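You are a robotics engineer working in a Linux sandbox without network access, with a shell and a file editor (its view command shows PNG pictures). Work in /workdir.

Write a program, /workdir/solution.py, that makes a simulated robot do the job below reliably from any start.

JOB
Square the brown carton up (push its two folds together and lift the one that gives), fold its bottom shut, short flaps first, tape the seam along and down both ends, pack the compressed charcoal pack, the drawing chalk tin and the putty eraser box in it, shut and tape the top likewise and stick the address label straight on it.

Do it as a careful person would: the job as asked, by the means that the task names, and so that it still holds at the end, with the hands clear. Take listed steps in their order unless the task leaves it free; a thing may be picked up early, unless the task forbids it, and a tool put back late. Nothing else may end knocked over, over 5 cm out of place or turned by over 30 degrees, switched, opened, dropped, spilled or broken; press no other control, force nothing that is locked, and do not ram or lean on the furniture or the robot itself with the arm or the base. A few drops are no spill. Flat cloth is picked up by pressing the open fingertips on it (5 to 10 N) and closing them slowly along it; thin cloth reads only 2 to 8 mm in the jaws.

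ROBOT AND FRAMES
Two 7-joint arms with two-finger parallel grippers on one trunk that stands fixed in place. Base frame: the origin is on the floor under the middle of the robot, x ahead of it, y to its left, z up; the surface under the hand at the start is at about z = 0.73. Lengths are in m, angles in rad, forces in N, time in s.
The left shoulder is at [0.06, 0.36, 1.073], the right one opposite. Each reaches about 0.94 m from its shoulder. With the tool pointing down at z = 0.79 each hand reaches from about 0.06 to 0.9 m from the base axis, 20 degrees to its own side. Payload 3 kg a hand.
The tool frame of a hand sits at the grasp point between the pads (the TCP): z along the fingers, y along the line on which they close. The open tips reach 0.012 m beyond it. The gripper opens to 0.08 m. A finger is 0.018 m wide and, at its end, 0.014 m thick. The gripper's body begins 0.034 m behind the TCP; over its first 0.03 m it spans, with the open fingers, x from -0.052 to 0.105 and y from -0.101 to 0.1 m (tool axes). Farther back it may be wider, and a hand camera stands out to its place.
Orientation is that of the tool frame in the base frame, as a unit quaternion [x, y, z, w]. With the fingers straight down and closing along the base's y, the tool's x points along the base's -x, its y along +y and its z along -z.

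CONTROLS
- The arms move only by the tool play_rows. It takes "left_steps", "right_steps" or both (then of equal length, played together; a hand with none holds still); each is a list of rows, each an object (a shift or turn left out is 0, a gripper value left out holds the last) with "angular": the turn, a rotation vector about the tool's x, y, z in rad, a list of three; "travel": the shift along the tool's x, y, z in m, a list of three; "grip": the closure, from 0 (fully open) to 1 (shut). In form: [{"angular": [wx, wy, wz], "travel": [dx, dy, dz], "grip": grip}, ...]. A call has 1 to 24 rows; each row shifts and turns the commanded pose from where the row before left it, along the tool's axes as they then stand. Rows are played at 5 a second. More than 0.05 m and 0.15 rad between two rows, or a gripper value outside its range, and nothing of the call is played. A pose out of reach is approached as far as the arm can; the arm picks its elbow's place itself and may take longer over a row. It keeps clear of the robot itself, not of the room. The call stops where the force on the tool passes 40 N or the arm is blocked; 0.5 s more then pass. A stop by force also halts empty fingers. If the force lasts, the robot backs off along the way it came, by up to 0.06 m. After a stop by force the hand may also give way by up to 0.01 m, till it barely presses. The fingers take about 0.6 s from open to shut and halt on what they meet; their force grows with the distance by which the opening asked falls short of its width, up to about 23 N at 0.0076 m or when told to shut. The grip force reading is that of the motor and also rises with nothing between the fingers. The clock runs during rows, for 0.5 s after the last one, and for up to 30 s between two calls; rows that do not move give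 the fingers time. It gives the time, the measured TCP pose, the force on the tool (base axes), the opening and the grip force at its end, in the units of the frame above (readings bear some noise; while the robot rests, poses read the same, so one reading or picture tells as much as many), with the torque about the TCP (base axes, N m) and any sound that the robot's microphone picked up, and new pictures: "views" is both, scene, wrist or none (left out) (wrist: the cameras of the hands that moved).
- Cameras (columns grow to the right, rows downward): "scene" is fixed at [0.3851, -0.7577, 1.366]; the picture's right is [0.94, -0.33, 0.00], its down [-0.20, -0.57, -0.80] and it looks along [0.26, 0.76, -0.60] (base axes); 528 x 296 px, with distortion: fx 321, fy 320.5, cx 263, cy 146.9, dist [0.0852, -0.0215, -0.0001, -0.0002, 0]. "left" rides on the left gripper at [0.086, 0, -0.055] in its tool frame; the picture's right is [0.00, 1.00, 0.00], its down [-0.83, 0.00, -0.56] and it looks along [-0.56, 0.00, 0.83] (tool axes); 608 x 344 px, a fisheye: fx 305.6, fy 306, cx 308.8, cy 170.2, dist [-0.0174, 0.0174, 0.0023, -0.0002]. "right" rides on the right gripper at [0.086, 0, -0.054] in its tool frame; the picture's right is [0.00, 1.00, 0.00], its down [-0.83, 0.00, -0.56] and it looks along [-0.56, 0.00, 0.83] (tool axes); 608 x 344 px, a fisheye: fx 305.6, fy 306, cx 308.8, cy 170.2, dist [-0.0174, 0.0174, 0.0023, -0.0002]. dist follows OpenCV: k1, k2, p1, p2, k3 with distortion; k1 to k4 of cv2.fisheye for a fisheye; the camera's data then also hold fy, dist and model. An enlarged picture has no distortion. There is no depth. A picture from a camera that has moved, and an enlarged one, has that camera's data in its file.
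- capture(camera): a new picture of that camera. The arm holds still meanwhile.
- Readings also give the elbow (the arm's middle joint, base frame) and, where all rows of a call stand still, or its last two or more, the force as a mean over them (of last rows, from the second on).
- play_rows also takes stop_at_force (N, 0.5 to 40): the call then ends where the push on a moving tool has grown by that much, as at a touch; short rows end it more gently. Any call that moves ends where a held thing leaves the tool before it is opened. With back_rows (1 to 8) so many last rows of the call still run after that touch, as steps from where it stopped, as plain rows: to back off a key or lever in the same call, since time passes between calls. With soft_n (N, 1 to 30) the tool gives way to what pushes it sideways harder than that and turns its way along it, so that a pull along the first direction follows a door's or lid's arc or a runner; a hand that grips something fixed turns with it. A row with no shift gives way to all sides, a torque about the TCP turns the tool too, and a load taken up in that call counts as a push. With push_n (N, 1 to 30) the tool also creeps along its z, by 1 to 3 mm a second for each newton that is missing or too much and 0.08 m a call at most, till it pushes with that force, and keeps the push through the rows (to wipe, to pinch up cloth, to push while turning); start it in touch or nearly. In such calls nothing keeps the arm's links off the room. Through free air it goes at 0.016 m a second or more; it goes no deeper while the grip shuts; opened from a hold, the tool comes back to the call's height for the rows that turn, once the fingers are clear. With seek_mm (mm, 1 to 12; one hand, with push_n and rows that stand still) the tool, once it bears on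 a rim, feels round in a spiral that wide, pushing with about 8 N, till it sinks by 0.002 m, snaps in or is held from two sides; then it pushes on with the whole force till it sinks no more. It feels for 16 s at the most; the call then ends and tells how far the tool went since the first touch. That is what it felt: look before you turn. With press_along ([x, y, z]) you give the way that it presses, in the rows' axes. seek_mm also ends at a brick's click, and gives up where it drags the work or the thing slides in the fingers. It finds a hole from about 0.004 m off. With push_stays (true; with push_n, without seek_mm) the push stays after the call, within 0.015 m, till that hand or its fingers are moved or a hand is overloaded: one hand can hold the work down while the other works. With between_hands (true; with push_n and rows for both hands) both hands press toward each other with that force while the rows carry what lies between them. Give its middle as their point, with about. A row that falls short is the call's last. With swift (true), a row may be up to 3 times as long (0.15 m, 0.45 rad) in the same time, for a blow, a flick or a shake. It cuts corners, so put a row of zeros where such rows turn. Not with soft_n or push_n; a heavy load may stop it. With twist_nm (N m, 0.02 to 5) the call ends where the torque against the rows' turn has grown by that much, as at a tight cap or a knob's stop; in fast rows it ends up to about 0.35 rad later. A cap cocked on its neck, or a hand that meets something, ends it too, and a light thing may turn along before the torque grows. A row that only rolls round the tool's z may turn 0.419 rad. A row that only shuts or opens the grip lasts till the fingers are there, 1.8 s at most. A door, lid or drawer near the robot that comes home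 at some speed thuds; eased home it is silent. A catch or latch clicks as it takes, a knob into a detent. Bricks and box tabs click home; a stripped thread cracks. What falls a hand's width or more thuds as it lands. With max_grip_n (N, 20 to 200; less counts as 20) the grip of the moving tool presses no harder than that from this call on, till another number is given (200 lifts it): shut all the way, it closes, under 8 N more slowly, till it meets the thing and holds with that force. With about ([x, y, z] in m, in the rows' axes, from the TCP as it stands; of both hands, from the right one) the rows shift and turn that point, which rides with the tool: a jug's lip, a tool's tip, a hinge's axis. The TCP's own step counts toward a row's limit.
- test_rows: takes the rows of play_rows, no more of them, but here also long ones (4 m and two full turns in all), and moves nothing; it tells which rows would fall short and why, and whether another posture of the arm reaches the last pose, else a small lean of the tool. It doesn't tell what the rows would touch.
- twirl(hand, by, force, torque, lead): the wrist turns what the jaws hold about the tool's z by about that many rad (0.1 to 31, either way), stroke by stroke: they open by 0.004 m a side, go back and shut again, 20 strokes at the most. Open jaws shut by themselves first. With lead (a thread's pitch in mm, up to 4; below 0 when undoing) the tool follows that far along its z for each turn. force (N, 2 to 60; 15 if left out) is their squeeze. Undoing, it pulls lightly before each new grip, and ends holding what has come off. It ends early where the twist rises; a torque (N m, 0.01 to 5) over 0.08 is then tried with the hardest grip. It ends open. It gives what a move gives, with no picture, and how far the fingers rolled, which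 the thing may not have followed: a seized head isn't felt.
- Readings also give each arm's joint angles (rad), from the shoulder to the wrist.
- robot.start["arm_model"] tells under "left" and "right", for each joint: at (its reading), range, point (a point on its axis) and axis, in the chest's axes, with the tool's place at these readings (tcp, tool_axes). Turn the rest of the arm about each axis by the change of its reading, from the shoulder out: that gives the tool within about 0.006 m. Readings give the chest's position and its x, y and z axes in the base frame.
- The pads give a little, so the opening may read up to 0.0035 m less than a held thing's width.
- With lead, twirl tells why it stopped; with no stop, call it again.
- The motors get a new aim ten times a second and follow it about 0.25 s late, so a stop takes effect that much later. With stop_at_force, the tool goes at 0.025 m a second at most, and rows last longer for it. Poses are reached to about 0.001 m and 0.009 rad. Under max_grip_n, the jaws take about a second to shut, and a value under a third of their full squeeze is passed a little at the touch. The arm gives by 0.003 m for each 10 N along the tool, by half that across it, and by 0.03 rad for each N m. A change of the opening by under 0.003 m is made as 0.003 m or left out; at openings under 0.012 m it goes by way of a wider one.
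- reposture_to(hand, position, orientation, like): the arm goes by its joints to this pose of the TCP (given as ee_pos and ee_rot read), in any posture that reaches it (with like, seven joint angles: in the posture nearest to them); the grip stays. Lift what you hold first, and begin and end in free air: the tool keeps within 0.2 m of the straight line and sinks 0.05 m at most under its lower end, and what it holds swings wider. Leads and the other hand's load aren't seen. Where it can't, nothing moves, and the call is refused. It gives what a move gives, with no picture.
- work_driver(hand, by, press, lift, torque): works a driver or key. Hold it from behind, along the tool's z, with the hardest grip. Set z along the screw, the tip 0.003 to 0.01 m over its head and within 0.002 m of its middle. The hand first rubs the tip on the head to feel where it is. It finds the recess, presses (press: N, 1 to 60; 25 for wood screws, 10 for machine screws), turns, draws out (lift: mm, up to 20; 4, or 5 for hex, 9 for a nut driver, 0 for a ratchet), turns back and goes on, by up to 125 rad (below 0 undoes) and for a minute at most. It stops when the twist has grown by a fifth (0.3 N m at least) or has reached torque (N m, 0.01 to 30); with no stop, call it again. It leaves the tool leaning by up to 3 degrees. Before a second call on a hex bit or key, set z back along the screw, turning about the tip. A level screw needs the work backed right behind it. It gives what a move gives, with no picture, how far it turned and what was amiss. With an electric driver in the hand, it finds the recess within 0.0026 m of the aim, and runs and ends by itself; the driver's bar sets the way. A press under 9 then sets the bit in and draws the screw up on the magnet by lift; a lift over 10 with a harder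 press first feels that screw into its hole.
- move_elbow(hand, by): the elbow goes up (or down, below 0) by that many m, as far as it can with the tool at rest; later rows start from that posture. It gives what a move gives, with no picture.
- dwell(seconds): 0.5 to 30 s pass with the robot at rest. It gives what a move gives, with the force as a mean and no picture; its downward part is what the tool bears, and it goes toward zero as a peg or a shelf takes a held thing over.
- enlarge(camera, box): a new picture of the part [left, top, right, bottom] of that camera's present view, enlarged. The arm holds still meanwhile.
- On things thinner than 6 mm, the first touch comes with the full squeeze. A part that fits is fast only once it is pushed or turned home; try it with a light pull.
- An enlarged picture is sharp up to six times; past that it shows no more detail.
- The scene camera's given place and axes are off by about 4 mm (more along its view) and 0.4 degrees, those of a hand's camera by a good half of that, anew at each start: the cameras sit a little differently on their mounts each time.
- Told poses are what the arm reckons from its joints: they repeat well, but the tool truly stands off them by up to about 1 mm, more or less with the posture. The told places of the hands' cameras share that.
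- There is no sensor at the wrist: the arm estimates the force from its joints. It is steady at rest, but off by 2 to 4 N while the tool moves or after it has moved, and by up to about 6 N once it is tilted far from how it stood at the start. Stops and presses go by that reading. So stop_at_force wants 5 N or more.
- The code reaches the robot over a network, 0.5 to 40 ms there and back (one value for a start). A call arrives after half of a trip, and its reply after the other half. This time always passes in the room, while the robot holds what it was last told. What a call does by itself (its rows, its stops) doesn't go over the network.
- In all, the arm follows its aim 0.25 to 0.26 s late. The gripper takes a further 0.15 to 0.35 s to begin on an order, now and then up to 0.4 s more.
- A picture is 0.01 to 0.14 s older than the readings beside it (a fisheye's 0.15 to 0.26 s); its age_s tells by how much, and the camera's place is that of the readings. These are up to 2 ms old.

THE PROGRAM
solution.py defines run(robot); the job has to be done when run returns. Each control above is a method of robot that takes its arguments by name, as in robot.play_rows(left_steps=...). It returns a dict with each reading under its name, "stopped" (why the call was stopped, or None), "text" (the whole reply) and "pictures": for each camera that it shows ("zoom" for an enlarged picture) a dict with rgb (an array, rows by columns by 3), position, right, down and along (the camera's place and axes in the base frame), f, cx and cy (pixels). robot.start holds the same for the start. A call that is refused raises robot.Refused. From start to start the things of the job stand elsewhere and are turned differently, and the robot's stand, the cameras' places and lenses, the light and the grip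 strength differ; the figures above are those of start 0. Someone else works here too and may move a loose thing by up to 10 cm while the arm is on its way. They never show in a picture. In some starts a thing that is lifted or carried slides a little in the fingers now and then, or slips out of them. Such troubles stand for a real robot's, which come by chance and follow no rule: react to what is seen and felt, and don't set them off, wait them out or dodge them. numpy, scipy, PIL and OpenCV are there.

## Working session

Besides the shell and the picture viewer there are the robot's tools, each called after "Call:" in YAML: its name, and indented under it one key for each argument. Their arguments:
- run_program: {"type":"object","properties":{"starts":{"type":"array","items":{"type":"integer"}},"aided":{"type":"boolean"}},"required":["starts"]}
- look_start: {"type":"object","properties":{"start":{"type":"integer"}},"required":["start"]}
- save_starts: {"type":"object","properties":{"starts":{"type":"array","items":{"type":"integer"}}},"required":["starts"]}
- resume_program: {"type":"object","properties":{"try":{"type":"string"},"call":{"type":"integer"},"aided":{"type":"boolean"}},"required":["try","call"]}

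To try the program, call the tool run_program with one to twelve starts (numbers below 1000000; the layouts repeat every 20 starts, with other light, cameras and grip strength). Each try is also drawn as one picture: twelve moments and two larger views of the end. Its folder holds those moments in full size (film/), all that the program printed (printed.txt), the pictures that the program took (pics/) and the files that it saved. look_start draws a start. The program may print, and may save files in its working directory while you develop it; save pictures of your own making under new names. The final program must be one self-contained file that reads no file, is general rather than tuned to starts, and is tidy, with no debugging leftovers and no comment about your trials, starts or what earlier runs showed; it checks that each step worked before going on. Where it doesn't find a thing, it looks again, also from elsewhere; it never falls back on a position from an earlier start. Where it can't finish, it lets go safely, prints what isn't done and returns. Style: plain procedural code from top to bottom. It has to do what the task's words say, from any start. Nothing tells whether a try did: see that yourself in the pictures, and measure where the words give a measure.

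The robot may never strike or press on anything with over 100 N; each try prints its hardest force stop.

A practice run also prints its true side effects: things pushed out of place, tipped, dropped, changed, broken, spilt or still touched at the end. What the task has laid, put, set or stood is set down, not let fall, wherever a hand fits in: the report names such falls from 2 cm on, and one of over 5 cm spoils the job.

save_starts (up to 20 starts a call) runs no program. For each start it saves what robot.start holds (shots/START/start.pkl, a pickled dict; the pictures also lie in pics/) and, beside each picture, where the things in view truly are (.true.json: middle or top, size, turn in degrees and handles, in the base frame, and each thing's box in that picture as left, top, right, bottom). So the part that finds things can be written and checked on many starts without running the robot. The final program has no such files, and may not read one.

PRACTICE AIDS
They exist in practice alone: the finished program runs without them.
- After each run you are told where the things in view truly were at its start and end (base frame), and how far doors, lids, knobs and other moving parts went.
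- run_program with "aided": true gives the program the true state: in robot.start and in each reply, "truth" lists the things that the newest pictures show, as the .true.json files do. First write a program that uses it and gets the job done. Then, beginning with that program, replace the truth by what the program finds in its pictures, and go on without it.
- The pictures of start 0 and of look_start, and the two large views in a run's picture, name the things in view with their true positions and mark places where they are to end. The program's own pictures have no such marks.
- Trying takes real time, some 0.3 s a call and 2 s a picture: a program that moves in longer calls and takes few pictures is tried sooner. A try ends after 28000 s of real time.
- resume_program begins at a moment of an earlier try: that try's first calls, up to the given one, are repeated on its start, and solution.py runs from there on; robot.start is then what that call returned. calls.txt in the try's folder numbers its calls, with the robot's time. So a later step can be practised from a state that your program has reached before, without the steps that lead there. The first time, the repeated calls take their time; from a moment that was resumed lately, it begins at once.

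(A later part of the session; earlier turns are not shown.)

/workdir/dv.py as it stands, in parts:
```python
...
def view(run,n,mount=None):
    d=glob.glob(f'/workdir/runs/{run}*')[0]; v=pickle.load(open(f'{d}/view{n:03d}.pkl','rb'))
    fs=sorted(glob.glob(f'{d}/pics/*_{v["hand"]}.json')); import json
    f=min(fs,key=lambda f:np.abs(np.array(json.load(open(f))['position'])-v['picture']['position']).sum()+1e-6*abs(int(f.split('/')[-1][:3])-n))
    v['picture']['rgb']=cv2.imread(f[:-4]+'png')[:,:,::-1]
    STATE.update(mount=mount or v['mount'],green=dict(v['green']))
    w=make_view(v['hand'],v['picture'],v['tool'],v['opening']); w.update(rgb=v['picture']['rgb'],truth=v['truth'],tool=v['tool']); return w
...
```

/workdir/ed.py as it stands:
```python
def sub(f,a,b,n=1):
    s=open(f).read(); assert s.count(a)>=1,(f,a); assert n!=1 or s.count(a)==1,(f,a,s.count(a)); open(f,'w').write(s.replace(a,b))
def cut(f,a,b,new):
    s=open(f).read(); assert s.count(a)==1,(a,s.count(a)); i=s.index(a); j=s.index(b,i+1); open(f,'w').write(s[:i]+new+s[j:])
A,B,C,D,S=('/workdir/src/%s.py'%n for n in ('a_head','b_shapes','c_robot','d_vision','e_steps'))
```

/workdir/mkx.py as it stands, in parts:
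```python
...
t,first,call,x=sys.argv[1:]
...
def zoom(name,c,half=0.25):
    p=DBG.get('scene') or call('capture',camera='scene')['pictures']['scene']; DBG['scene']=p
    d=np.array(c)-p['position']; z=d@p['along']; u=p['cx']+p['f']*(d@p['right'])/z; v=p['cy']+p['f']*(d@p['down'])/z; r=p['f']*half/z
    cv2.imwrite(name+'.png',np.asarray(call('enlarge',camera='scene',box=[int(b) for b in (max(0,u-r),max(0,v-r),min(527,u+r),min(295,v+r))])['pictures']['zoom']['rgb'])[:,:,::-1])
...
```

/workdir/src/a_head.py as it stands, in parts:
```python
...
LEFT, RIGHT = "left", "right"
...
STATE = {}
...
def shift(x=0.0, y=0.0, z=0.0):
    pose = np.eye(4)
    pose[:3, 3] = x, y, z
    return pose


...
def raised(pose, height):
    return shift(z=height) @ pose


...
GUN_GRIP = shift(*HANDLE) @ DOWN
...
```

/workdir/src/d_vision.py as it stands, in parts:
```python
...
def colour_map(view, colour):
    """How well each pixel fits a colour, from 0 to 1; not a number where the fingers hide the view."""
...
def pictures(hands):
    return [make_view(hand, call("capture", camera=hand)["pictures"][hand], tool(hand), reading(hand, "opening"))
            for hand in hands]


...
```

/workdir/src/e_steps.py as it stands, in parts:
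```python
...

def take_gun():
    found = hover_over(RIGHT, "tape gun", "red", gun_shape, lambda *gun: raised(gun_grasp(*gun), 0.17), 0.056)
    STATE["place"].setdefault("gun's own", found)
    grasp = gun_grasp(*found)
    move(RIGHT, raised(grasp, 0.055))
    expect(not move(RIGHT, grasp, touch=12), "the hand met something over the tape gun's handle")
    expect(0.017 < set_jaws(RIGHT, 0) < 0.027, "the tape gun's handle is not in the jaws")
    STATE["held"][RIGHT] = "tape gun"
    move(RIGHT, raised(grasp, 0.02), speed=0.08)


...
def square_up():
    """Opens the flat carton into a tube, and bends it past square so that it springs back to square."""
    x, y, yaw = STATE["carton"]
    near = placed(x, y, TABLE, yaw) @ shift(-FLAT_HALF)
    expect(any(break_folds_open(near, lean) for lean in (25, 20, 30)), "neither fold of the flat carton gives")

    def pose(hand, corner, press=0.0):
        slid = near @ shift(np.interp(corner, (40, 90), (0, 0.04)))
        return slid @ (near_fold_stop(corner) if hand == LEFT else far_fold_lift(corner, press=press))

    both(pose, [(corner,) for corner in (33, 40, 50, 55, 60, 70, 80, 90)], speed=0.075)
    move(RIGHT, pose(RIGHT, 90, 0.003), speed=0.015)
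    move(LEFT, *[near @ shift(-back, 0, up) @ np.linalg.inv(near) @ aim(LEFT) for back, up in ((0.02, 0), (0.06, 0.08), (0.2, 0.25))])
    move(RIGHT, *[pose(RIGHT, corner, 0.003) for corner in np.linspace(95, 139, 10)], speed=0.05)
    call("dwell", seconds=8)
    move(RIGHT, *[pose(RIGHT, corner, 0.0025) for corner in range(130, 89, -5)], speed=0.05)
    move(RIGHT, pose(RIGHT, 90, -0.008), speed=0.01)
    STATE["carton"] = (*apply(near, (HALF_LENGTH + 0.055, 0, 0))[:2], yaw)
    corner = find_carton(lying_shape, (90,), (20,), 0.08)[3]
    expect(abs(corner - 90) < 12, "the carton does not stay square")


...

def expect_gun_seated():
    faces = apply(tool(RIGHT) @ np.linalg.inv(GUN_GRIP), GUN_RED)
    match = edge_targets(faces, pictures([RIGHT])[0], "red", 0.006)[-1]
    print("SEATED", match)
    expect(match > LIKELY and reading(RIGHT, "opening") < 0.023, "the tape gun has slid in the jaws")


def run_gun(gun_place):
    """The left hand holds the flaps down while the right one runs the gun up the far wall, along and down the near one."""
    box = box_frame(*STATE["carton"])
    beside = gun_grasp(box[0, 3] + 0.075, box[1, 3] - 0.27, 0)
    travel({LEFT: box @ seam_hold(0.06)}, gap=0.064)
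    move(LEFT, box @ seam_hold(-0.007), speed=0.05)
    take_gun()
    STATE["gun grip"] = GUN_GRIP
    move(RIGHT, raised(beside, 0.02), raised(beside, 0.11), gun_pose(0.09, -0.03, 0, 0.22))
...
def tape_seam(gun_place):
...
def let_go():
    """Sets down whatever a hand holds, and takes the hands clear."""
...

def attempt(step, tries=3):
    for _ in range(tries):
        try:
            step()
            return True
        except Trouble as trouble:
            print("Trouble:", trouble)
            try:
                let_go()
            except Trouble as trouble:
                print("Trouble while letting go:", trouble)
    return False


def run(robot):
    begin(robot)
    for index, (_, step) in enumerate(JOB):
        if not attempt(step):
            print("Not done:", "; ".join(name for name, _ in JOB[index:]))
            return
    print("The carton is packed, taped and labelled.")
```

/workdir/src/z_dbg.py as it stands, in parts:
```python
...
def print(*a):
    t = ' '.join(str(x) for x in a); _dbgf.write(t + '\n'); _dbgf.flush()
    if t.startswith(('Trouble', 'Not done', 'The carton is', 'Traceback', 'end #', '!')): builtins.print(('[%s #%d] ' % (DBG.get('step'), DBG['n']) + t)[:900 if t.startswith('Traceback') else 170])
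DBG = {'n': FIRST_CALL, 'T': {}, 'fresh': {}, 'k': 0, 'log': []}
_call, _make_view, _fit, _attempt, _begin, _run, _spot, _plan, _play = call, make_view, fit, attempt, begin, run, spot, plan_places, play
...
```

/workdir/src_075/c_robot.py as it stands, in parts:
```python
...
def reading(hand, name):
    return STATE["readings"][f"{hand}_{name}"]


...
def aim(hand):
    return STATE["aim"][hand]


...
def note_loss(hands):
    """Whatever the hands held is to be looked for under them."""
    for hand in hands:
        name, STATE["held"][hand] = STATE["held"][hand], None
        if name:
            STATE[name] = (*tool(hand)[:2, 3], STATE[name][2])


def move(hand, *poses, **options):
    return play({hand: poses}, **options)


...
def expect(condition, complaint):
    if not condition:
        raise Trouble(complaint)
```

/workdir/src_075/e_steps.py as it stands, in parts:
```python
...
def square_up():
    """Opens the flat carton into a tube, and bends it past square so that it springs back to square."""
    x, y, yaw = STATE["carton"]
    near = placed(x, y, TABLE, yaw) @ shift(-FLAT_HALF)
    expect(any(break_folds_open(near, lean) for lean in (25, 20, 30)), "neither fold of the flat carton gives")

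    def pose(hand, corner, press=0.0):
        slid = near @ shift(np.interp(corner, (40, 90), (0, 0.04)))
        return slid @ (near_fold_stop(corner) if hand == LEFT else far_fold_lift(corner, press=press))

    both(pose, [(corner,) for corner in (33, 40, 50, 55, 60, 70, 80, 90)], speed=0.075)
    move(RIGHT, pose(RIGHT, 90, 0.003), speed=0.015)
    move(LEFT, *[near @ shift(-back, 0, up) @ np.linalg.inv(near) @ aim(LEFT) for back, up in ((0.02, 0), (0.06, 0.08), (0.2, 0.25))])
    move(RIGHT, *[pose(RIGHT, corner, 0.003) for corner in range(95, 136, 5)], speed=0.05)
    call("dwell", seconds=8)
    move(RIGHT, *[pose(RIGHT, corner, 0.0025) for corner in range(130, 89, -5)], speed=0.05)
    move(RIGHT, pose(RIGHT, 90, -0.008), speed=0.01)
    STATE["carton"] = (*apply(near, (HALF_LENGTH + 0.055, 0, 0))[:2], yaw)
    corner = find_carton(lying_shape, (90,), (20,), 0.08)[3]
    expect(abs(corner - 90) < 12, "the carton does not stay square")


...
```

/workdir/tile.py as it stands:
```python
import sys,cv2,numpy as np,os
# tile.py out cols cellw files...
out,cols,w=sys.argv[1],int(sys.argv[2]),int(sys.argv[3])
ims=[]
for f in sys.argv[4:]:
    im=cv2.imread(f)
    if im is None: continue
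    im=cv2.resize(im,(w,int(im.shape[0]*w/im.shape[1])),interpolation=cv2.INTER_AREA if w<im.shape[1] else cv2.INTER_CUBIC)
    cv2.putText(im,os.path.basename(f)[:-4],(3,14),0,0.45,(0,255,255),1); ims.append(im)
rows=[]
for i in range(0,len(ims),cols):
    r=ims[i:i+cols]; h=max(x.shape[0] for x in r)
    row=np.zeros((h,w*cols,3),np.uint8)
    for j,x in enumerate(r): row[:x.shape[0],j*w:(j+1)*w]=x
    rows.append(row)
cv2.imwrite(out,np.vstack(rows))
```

Call:
resume_program:
  try: "077_start11"
  call: 187
  aided: true

```text
start 11: the program ran to its end; ended at 358 s after 6 calls; force stops 0; side effects: parcel back bottom is still touched; parcel front bottom is still touched; picture: runs/078_start11/film.png
truly, at the start (base frame, m): brown carton middle [0.593, -0.155, 0.732], turned -90.0 degrees; compressed charcoal pack middle [0.589, 0.136, 0.76], turned -89.0 degrees; brown carton inside top [0.553, -0.155, 0.813], turned -90.0 degrees; drawing chalk tin middle [0.499, 0.151, 0.759], turned -89.0 degrees; putty eraser box middle [0.51, 0.036, 0.765], turned 1.0 degrees; address label middle [0.699, 0.033, 0.805], turned -86.0 degrees; brown carton back wall middle [0.593, -0.315, 0.741], turned to 178.0 degrees (shut 90.0, open 0.0); order board middle [0.544, 0.106, 0.746], turned -89.0 degrees; brown carton back top flap middle [0.679, -0.315, 0.741], turned to 0.0 degrees (shut 90.0, open 0.0); brown carton right wall middle [0.593, -0.345, 0.735], turned to 2.0 degrees (shut 90.0, open 0.0); brown carton right top flap middle [0.675, -0.345, 0.735], turned to -0.0 degrees (shut 90.0, open 0.0); brown carton back bottom flap middle [0.507, -0.315, 0.741], turned to 0.0 degrees (shut 90.0, open 0.0); brown carton right bottom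 flap middle [0.511, -0.345, 0.735], turned to -0.0 degrees (shut 90.0, open 0.0); label feeder middle [0.725, 0.035, 0.767], turned -86.0 degrees; red tape gun middle [0.661, -0.531, 0.759], turned 23.0 degrees; brown carton front top flap middle [0.679, -0.155, 0.732], turned to 0.0 degrees (shut 90.0, open 0.0)
truly, at the end (base frame, m): brown carton middle [0.6, -0.328, 0.856], turned -5.0 degrees; compressed charcoal pack middle [0.589, 0.136, 0.76], turned -89.0 degrees; brown carton inside top [0.606, -0.246, 0.896], turned -5.0 degrees; drawing chalk tin middle [0.499, 0.151, 0.759], turned -89.0 degrees; putty eraser box middle [0.51, 0.036, 0.765], turned 1.0 degrees; address label middle [0.699, 0.033, 0.805], turned -86.0 degrees; brown carton left bottom flap middle [0.537, -0.241, 0.899], turned to 89.5 degrees (shut 90.0, open 0.0); brown carton front bottom flap middle [0.603, -0.287, 0.906], turned to 84.6 degrees (shut 90.0, open 0.0); brown carton back bottom flap middle [0.613, -0.205, 0.905], turned to 85.3 degrees (shut 90.0, open 0.0); brown carton left wall middle [0.496, -0.237, 0.856], turned to 88.7 degrees (shut 90.0, open 0.0); brown carton back wall middle [0.616, -0.165, 0.856], turned to 91.3 degrees (shut 90.0, open 0.0); brown carton right bottom flap middle [0.679, -0.251, 0.899], turned to 89.5 degrees (shut 90.0, open 0.0); brown carton left top flap middle [0.496, -0.237, 0.774], turned to 0.0 degrees (shut 90.0, open 0.0); brown carton front top flap middle [0.6, -0.327, 0.77], turned to 1.5 degrees (shut 90.0, open 0.0); brown carton back top flap middle [0.616, -0.165, 0.77], turned to 0.2 degrees (shut 90.0, open 0.0); brown carton right top flap middle [0.72, -0.255, 0.774], turned to -0.5 degrees (shut 90.0, open 0.0)
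truly, parts that move: brown carton back wall turns from 90 (shut) to 0 (open) degrees: 178 at the start, 45 to 178 on the way, 91.3 at the end; brown carton back top flap turns from 90 (shut) to 0 (open) degrees: 0 at the start, 0 to 1.4 on the way, 0.2 at the end; brown carton right wall turns from 90 (shut) to 0 (open) degrees: 2 at the start, 2 to 135.1 on the way, 88.7 at the end; brown carton right top flap turns from 90 (shut) to 0 (open) degrees: -0 at the start, -0.5 to -0 on the way, -0.5 at the end; brown carton back bottom flap turns from 90 (shut) to 0 (open) degrees: 0 at the start, -2.5 to 90 on the way, 85.3 at the end; brown carton right bottom flap turns from 90 (shut) to 0 (open) degrees: -0 at the start, -0 to 147.6 on the way, 89.5 at the end; brown carton front top flap turns from 90 (shut) to 0 (open) degrees: 0 at the start, 0 to 1.5 on the way, 1.5 at the end; brown carton left bottom flap turns from 90 (shut) to 0 (open) degrees: 0 at the start, 0 to 148 on the way, 89.5 at the end
0 [ 0.78  -0.258  1.121] [-3.1  0.7 -0.8] 0.0219 [-0.26  0.72  0.14  1.32  1.42  1.66  1.11]
1 [ 0.781 -0.279  1.121] [-3.3 -1.7 -0.8] 0.0219 [-0.28  0.73  0.13  1.3   1.41  1.69  1.12]
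   #191 experiment:1456 heard: thud stopped in row 2 (right hand): the held thing left the tool; the commanded pose is now the measured one
stopped in row 2 (right hand): the held thing left the tool; the commanded pose is now the measured one
   #193 zoom:1449 1.20 times; it has an f, cx and cy of its own
end #193 t358 cpu 1
```

```bash
cd /workdir && python3 tile.py v/a.png 2 640 runs/078_start11/b.png $(ls runs/077_start11/film/* | tail -1); cat > p.py <<'EOF'
from ed import *
sub(S,"np.linspace(95, 139, 10)","range(95, 136, 5)")
cut(S,'def expect_gun_seated','def run_gun','''def handle_in_view():
    return colour_map(pictures([RIGHT])[0], "red") > 0.5


''')
sub(S,'''    take_gun()
    STATE["gun grip"] = GUN_GRIP
''','''    take_gun()
    STATE["gun grip"], seated = GUN_GRIP, handle_in_view()
''')
sub(S,'''    expect_gun_seated()
''','''    now = handle_in_view()
    print("SEATED", (now ^ seated).sum() / seated.sum(), reading(RIGHT, "opening"))
    expect((now ^ seated).sum() < 0.1 * seated.sum(), "the tape gun has slid in the jaws")
''')
cut(S,'def attempt','def run(','''def succeeds(step):
    try:
        step()
    except Trouble as trouble:
        print("Trouble:", trouble)
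        return False
    return True


def attempt(step):
    for _ in range(3):
        if succeeds(step):
            return True
        any(succeeds(let_go) for _ in range(2))
    return False


''')
EOF
python3 p.py; python3 - <<'EOF'
exec(open('/workdir/dv.py').read())
for run,a,b in (('077_start4',128,153),('077_start7',133,160),('077_start7',133,187),('077_start6',129,154),('077_start2',128,155)):
    A,B=(colour_map(view(run,n),'red')>0.5 for n in(a,b)); print((A^B).sum()/A.sum(),A.sum())
EOF
```

```text
0.022563926352260687 34923
0.008991348440889725 38259
0.01855772497974333 38259
0.31961541667824495 35987
0.014128115730863299 38434
```

View /workdir/v/a.png

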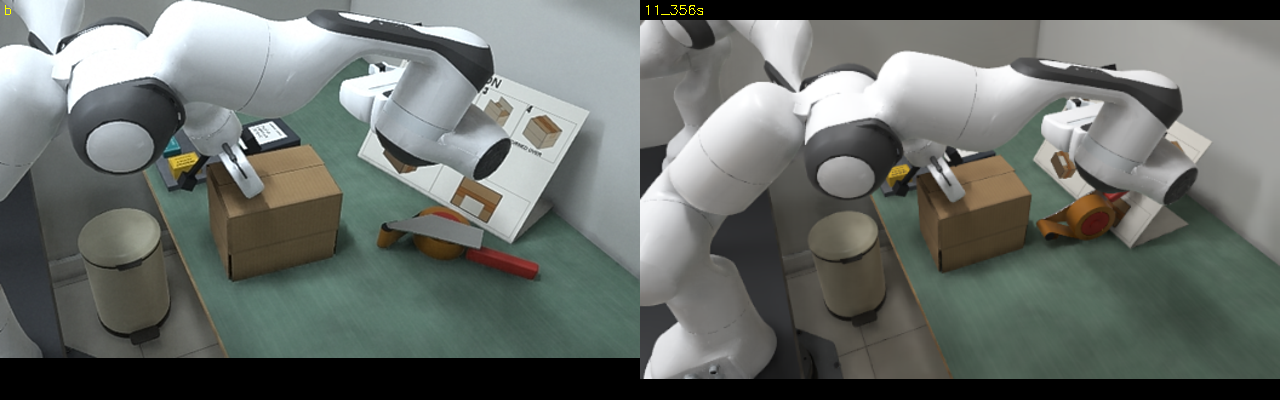

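```bash
cd /workdir && cat > x.py <<'EOF'
_sgr=set_gun_right
def set_gun_right(*a):
    print('set right',np.round(a,3)); _sgr(*a); zoom('r%d'%DBG['n'],(0.65,-0.5,0.8),0.3)
def experiment():
    STATE['held'][RIGHT]='tape gun'; note_loss([RIGHT])
    let_go()
    print(_attempt(lambda: tape_seam('aside')))
EOF
python3 mkx.py 077_start11 7 191 x.py
```

```text
(no output)
```

Call:
resume_program:
  try: "078_start11"
  call: 191
  aided: true

```text
start 11: the program ran to its end; ended at 464 s after 38 calls; force stops 0; side effects: parcel gun is still touched; picture: runs/079_start11/film.png
truly, at the start (base frame, m): brown carton middle [0.593, -0.155, 0.732], turned -90.0 degrees; compressed charcoal pack middle [0.589, 0.136, 0.76], turned -89.0 degrees; brown carton inside top [0.553, -0.155, 0.813], turned -90.0 degrees; drawing chalk tin middle [0.499, 0.151, 0.759], turned -89.0 degrees; putty eraser box middle [0.51, 0.036, 0.765], turned 1.0 degrees; address label middle [0.699, 0.033, 0.805], turned -86.0 degrees; brown carton back wall middle [0.593, -0.315, 0.741], turned to 178.0 degrees (shut 90.0, open 0.0); order board middle [0.544, 0.106, 0.746], turned -89.0 degrees; brown carton back top flap middle [0.679, -0.315, 0.741], turned to 0.0 degrees (shut 90.0, open 0.0); brown carton right wall middle [0.593, -0.345, 0.735], turned to 2.0 degrees (shut 90.0, open 0.0); brown carton right top flap middle [0.675, -0.345, 0.735], turned to -0.0 degrees (shut 90.0, open 0.0); brown carton back bottom flap middle [0.507, -0.315, 0.741], turned to 0.0 degrees (shut 90.0, open 0.0); brown carton right bottom flap middle [0.511, -0.345, 0.735], turned to -0.0 degrees (shut 90.0, open 0.0); label feeder middle [0.725, 0.035, 0.767],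 turned -86.0 degrees; red tape gun middle [0.661, -0.531, 0.759], turned 23.0 degrees; brown carton front top flap middle [0.679, -0.155, 0.732], turned to 0.0 degrees (shut 90.0, open 0.0)
truly, at the end (base frame, m): brown carton middle [0.599, -0.323, 0.856], turned 0.0 degrees; compressed charcoal pack middle [0.589, 0.136, 0.76], turned -89.0 degrees; brown carton inside top [0.6, -0.241, 0.896], turned 0.0 degrees; drawing chalk tin middle [0.499, 0.151, 0.759], turned -89.0 degrees; putty eraser box middle [0.51, 0.036, 0.765], turned 1.0 degrees; address label middle [0.699, 0.033, 0.805], turned -86.0 degrees; red tape gun middle [0.517, -0.562, 1.089], turned 0.0 degrees; brown carton front bottom flap middle [0.599, -0.29, 0.927], turned to 52.7 degrees (shut 90.0, open 0.0); order board middle [0.544, 0.106, 0.746], turned -89.0 degrees; brown carton left bottom flap middle [0.532, -0.242, 0.899], turned to 89.4 degrees (shut 90.0, open 0.0); brown carton back bottom flap middle [0.607, -0.192, 0.927], turned to 53.1 degrees (shut 90.0, open 0.0); brown carton left wall middle [0.491, -0.24, 0.856], turned to 87.6 degrees (shut 90.0, open 0.0); brown carton back wall middle [0.607, -0.159, 0.856], turned to 92.4 degrees (shut 90.0, open 0.0); label feeder middle [0.725, 0.035, 0.767], turned -86.0 degrees; brown carton front top flap middle [0.599, -0.322, 0.77], turned to 1.0 degrees (shut 90.0, open 0.0); brown carton right bottom flap middle [0.674, -0.24, 0.899], turned to 89.4 degrees (shut 90.0, open 0.0)
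truly, parts that move: brown carton back wall turns from 90 (shut) to 0 (open) degrees: 178 at the start, 92.4 to 178 on the way, 92.4 at the end; brown carton back top flap turns from 90 (shut) to 0 (open) degrees: 0 at the start, 0 to 1 on the way, 1 at the end; brown carton right wall turns from 90 (shut) to 0 (open) degrees: 2 at the start, 2 to 87.6 on the way, 87.6 at the end; brown carton right top flap turns from 90 (shut) to 0 (open) degrees: -0 at the start, -0 to -0 on the way, -0 at the end; brown carton back bottom flap turns from 90 (shut) to 0 (open) degrees: 0 at the start, 0 to 89.5 on the way, 53.1 at the end; brown carton right bottom flap turns from 90 (shut) to 0 (open) degrees: -0 at the start, -0 to 89.7 on the way, 89.4 at the end; brown carton front top flap turns from 90 (shut) to 0 (open) degrees: 0 at the start, 0 to 1.3 on the way, 1 at the end; brown carton left bottom flap turns from 90 (shut) to 0 (open) degrees: 89.7 at the start, 89.4 to 89.7 on the way, 89.4 at the end
 -0.298 0.0) err 35.7 56.6 -80.0 
  fit 225 red gun_ q0.23 (0.542 -0.367 -109.2) err -202.3 -12.7 -9.2 
  fit 223 orange f q0.07 (0.825 -0.260 -19.2) [ 0 -5] err 80.8 94.5 80.8 bbf=53 fbf=53 lbf=89 lw=88 rbf=89
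  fit 223 orange f q0.18 (0.579 -0.153 84.4) [ 25 -16] err -164.9 201.9 4.4 bbf=53 fbf=53 lbf=89 lw=88 rbf=89
  fit 223 orange f q0.07 (0.850 -0.357 41.3) [181 -14] err 106.4 -2.3 -38.7 bbf=53 fbf=53 lbf=89 lw=88 rbf=89
  fit 223 orange f q0.14 (0.921 -0.397 -25.3) [189 -77] err 177.6 -42.9 74.7 bbf=53 fbf=53 lbf=89 lw=88 rbf=89
  fit 223 orange f q0.03 (0.811 -0.317 57.5) [-90  11] err 67.5 37.2 -22.5 bbf=53 fbf=53 lbf=89 lw=88 rbf=89
  fit 223 orange f q0.08 (0.630 -0.231 72.6) [-93  18] err -113.6 123.9 -7.4 bbf=53 fbf=53 lbf=89 lw=88 rbf=89
  fit 223 orange f q0.05 (0.766 -0.347 -0.1) [-94  32] err 22.3 7.1 -80.1 bbf=53 fbf=53 lbf=89 lw=88 rbf=89
  fit 223 orange f q0.11 (0.738 -0.470 23.1) [-113   26] err -5.7 -115.9 -56.9 bbf=53 fbf=53 lbf=89 lw=88 rbf=89
  fit 223 orange f q0.06 (0.814 -0.309 13.0) [-91 188] err 70.5 45.5 -67.0 bbf=53 fbf=53 lbf=89 lw=88 rbf=89
  fit 223 orange f q0.21 (0.923 -0.393 95.2) [-97 199] err 179.2 -38.6 15.2 bbf=53 fbf=53 lbf=89 lw=88 rbf=89
  fit 227 red gun_ q0.01 (0.780 -0.305 0.2) err 92.2 62.7 -49.8 
  fit 227 red gun_ q0.23 (0.411 -0.285 -130.5) err -276.3 82.1 -0.5 
  fit 225 orange f q0.00 (0.779 -0.298 0.0) [0 0] err 92.2 69.3 -50.0 bbf=53 fbf=53 lbf=89 lw=88 rbf=89
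  fit 225 orange f q0.14 (0.906 -0.201 72.7) [-35  22] err 218.2 166.2 22.7 bbf=53 fbf=53 lbf=89 lw=88 rbf=89
  fit 225 orange f q0.00 (0.779 -0.298 0.0) [180   0] err 92.2 69.3 -50.0 bbf=53 fbf=53 lbf=89 lw=88 rbf=89
  fit 225 orange f q0.18 (0.917 -0.416 27.0) [209 -42] err 229.2 -49.0 -23.0 bbf=53 fbf=53 lbf=89 lw=88 rbf=89
  fit 225 orange f q0.07 (0.815 -0.352 26.6) [-104   11] err 127.7 15.6 -23.4 bbf=53 fbf=53 lbf=89 lw=88 rbf=89
  fit 225 orange f q0.20 (0.944 -0.412 -105.2) [-56  69] err 256.8 -44.9 24.8 bbf=53 fbf=53 lbf=89 lw=88 rbf=89
  fit 225 orange f q0.03 (0.767 -0.352 -15.7) [-90  36] err 79.6 15.2 -65.7 bbf=53 fbf=53 lbf=89 lw=88 rbf=89
  fit 225 orange f q0.29 (0.531 -0.067 107.6) [-88  37] err -156.3 300.7 57.6 bbf=53 fbf=53 lbf=89 lw=88 rbf=89
  fit 225 orange f q0.00 (0.779 -0.298 0.0) [-90 180] err 92.2 69.3 -50.0 bbf=53 fbf=53 lbf=89 lw=88 rbf=89
  fit 225 orange f q0.31 (0.931 -0.365 99.7) [-110  173] err 243.8 2.4 49.7 bbf=53 fbf=53 lbf=89 lw=88 rbf=89
Trouble: the tape gun is not to be seen
False
end #229 t464 cpu 46
```

```bash
cd /workdir; ./lg 079_start11 191 196 | cut -c1-170
cat > x.py <<'EOF'
_sgr=set_gun_right
def set_gun_right(*a):
    print('set right',np.round(a,3), DBG['T'].get('red tape gun')); _sgr(*a); zoom('r%d'%DBG['n'],(0.65,-0.5,0.8),0.3)
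_fit2=fit
def fit(v,c,*a,**k):
    return (_fit if c in('orange','red') else _fit2)(v,c,*a,**k)
def experiment():
    STATE['held'][RIGHT]='tape gun'
    move(RIGHT, raised(aim(RIGHT),0.08), shift(0,-0.06,0.08)@aim(RIGHT), speed=0.08)
    call('play_rows',right_steps=[{'grip':0.4},{},{},{}]); note_loss([RIGHT])
    zoom('a',(0.75,-0.3,0.8),0.3); print('dropped at',DBG['n'])
    let_go()
    print(_attempt(lambda: tape_seam('aside')))
EOF
python3 mkx.py 077_start11 7 187 x.py
```

```text
192 t358 let_go:1314| L[0.5415,-0.2412,0.9507] F[-0.2,1.5,-1.0] o0.0641 R[0.7799,-0.3278,1.1314] F[-2.6,-1.2,-1.1] o0.0219 | bbf=58 fbf=57 lbf=89 lw=88 rbf=89 c[0.599,-0.
193 t363 travel:414| L[0.4778,0.159,1.0979] F[0.6,-0.9,-0.1] o0.0640 R[0.4804,-0.5793,1.0993] F[0.8,0.2,-3.2] o0.0219 | bbf=53 fbf=53 lbf=89 lw=88 rbf=89 c[0.599,-0.323,0
194 t366 travel:414| L[0.472,-0.0906,1.1684] F[-1.8,1.0,-0.3] o0.0640 R[0.4712,-0.3938,1.1687] F[0.5,0.0,-1.8] o0.0219 | bbf=53 fbf=53 lbf=89 lw=88 rbf=89 c[0.599,-0.323,
```

Call:
resume_program:
  try: "077_start11"
  call: 187
  aided: true

```text
start 11: the program ran to its end; ended at 497 s after 57 calls; force stops 0; side effects: none; picture: runs/080_start11/film.png
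truly, at the start (base frame, m): brown carton middle [0.593, -0.155, 0.732], turned -90.0 degrees; compressed charcoal pack middle [0.589, 0.136, 0.76], turned -89.0 degrees; brown carton inside top [0.553, -0.155, 0.813], turned -90.0 degrees; drawing chalk tin middle [0.499, 0.151, 0.759], turned -89.0 degrees; putty eraser box middle [0.51, 0.036, 0.765], turned 1.0 degrees; address label middle [0.699, 0.033, 0.805], turned -86.0 degrees; brown carton back wall middle [0.593, -0.315, 0.741], turned to 178.0 degrees (shut 90.0, open 0.0); order board middle [0.544, 0.106, 0.746], turned -89.0 degrees; brown carton back top flap middle [0.679, -0.315, 0.741], turned to 0.0 degrees (shut 90.0, open 0.0); brown carton right wall middle [0.593, -0.345, 0.735], turned to 2.0 degrees (shut 90.0, open 0.0); brown carton right top flap middle [0.675, -0.345, 0.735], turned to -0.0 degrees (shut 90.0, open 0.0); brown carton back bottom flap middle [0.507, -0.315, 0.741], turned to 0.0 degrees (shut 90.0, open 0.0); brown carton right bottom flap middle [0.511, -0.345, 0.735], turned to -0.0 degrees (shut 90.0, open 0.0); label feeder middle [0.725, 0.035, 0.767], turned -86.0 degrees; red tape gun middle [0.661, -0.531, 0.759], turned 23.0 degrees; brown carton front top flap middle [0.679, -0.155, 0.732], turned to 0.0 degrees (shut 90.0, open 0.0)
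truly, at the end (base frame, m): brown carton middle [0.556, -0.228, 0.856], turned 0.0 degrees; compressed charcoal pack middle [0.589, 0.136, 0.76], turned -89.0 degrees; drawing chalk tin middle [0.499, 0.151, 0.759], turned -89.0 degrees; putty eraser box middle [0.51, 0.036, 0.765], turned 1.0 degrees; address label middle [0.699, 0.033, 0.805], turned -86.0 degrees; red tape gun middle [0.81, -0.384, 0.757], turned -106.0 degrees; brown carton back bottom flap middle [0.564, -0.098, 0.927], turned to 53.1 degrees (shut 90.0, open 0.0); brown carton back wall middle [0.564, -0.065, 0.856], turned to 92.4 degrees (shut 90.0, open 0.0); brown carton left bottom flap middle [0.489, -0.148, 0.899], turned to 89.4 degrees (shut 90.0, open 0.0); order board middle [0.544, 0.106, 0.746], turned -89.0 degrees; brown carton left wall middle [0.448, -0.146, 0.856], turned to 87.6 degrees (shut 90.0, open 0.0); brown carton front bottom flap middle [0.556, -0.196, 0.927], turned to 52.7 degrees (shut 90.0, open 0.0); brown carton right bottom flap middle [0.631, -0.146, 0.899], turned to 89.2 degrees (shut 90.0, open 0.0); brown carton right wall middle [0.672, -0.147, 0.856], turned to 87.6 degrees (shut 90.0, open 0.0); leaflet middle [1.066, -0.211, 0.863], turned -82.0 degrees; brown carton back top flap middle [0.564, -0.066, 0.77], turned to 1.7 degrees (shut 90.0, open 0.0)
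truly, parts that move: brown carton back wall turns from 90 (shut) to 0 (open) degrees: 178 at the start, 92.4 to 178 on the way, 92.4 at the end; brown carton back top flap turns from 90 (shut) to 0 (open) degrees: 0 at the start, 0 to 9.6 on the way, 1.7 at the end; brown carton right wall turns from 90 (shut) to 0 (open) degrees: 2 at the start, 2 to 87.6 on the way, 87.6 at the end; brown carton right top flap turns from 90 (shut) to 0 (open) degrees: -0 at the start, -0.8 to -0 on the way, -0.8 at the end; brown carton back bottom flap turns from 90 (shut) to 0 (open) degrees: 0 at the start, 0 to 89.6 on the way, 53.1 at the end; brown carton right bottom flap turns from 90 (shut) to 0 (open) degrees: -0 at the start, -0 to 89.7 on the way, 89.2 at the end; brown carton front top flap turns from 90 (shut) to 0 (open) degrees: 0 at the start, -0.9 to 1.3 on the way, -0.2 at the end; brown carton left bottom flap turns from 90 (shut) to 0 (open) degrees: 89.7 at the start, 89.2 to 89.7 on the way, 89.4 at the end
   #189 experiment:1462 heard: thud
   #191 zoom:1451 1.47 times; it has an f, cx and cy of its own
dropped at 191
  fit 195 brown stan q0.96 (0.602 -0.241 -0.4) [ 88  55  53 135  88] err -0.4 0.0 -0.4 bbf=53 fbf=53 lbf=89 lw=88 rbf=89
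SHARES [np.float64(0.09523809523809523), np.float64(0.0)]
  fit 206 brown stan q0.95 (0.560 -0.148 -0.7) [ 88  53  54 135  88] err -0.1 -1.3 -0.7 bbf=53 btf=2 fbf=53 lbf=89 lw=88 rbf=89
set right [  0.793  -0.417 -13.849 175.41   92.028] {'name': 'red tape gun', 'centre': [0.81, -0.384, 0.757], 'size': [0.307, 0.125, 0.058], 'yaw': -106.0, 'tilt': 176, 'foot_top_z': [0.717, 0.798], 'handles': [[0.853, -0.3, 0.751]]}
Trouble: the fallen tape gun is not in the jaws
  fit 221 brown stan q0.93 (0.560 -0.148 -0.6) [ 88  53  54 135  88] err -0.1 -1.1 -0.6 bbf=53 btf=2 fbf=53 lbf=89 lw=88 rbf=89
SHARES [np.float64(0.0), np.float64(0.0)]
Trouble: the tape gun is not to be seen
  fit 233 brown stan q0.92 (0.560 -0.147 -0.6) [ 88  53  54 135  88] err -0.0 -0.9 -0.6 bbf=53 btf=2 fbf=53 lbf=89 lw=88 rbf=89
SHARES [np.float64(0.0), np.float64(0.0)]
set right [   0.793   -0.418 -166.939  187.441  -61.202] {'name': 'red tape gun', 'centre': [0.81, -0.384, 0.757], 'size': [0.307, 0.125, 0.058], 'yaw': -106.0, 'tilt': 176, 'foot_top_z': [0.717, 0.798], 'handles': [[0.853, -0.3, 0.751]]}
   #242 travel:414 right hand out of reach, approached as far as the arm can: row 9 (row 9: the arm is stretched; short by 0.024 m and 0.052 rad)
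Trouble: a pose is out of reach
   #243 let_go:1314 right hand out of reach, approached as far as the arm can: row 1 (row 1: the arm is stretched; short by 0.007 m and 0.0 rad)
Trouble: a pose is out of reach
   #244 let_go:1314 right hand out of reach, approached as far as the arm can: row 1 (row 1: the arm is stretched; short by 0.007 m and 0.0 rad)
Trouble: a pose is out of reach
False
end #244 t497 cpu 43
```

```bash
cd /workdir; ls; wc -l src/*
```

```text
cam.py
dv.py
e1.py
e_label.py
ed.py
fl.sh
kin.py
lg
lib0.py
mk.py
mkx.py
p.py
pics
pr.sh
runs
shots
solution.py
src
src_075
start0
t1.py
t10.py
t11.py
t12.py
t13.py
t14.py
t15.py
t2.py
t3.py
t4.py
t5.py
t6.py
t7.py
t8.py
t9.py
tile.py
v
x.py
  208 src/a_head.py
   90 src/b_shapes.py
  130 src/c_robot.py
  257 src/d_vision.py
  681 src/e_steps.py
   76 src/z_dbg.py
 1442 total
```

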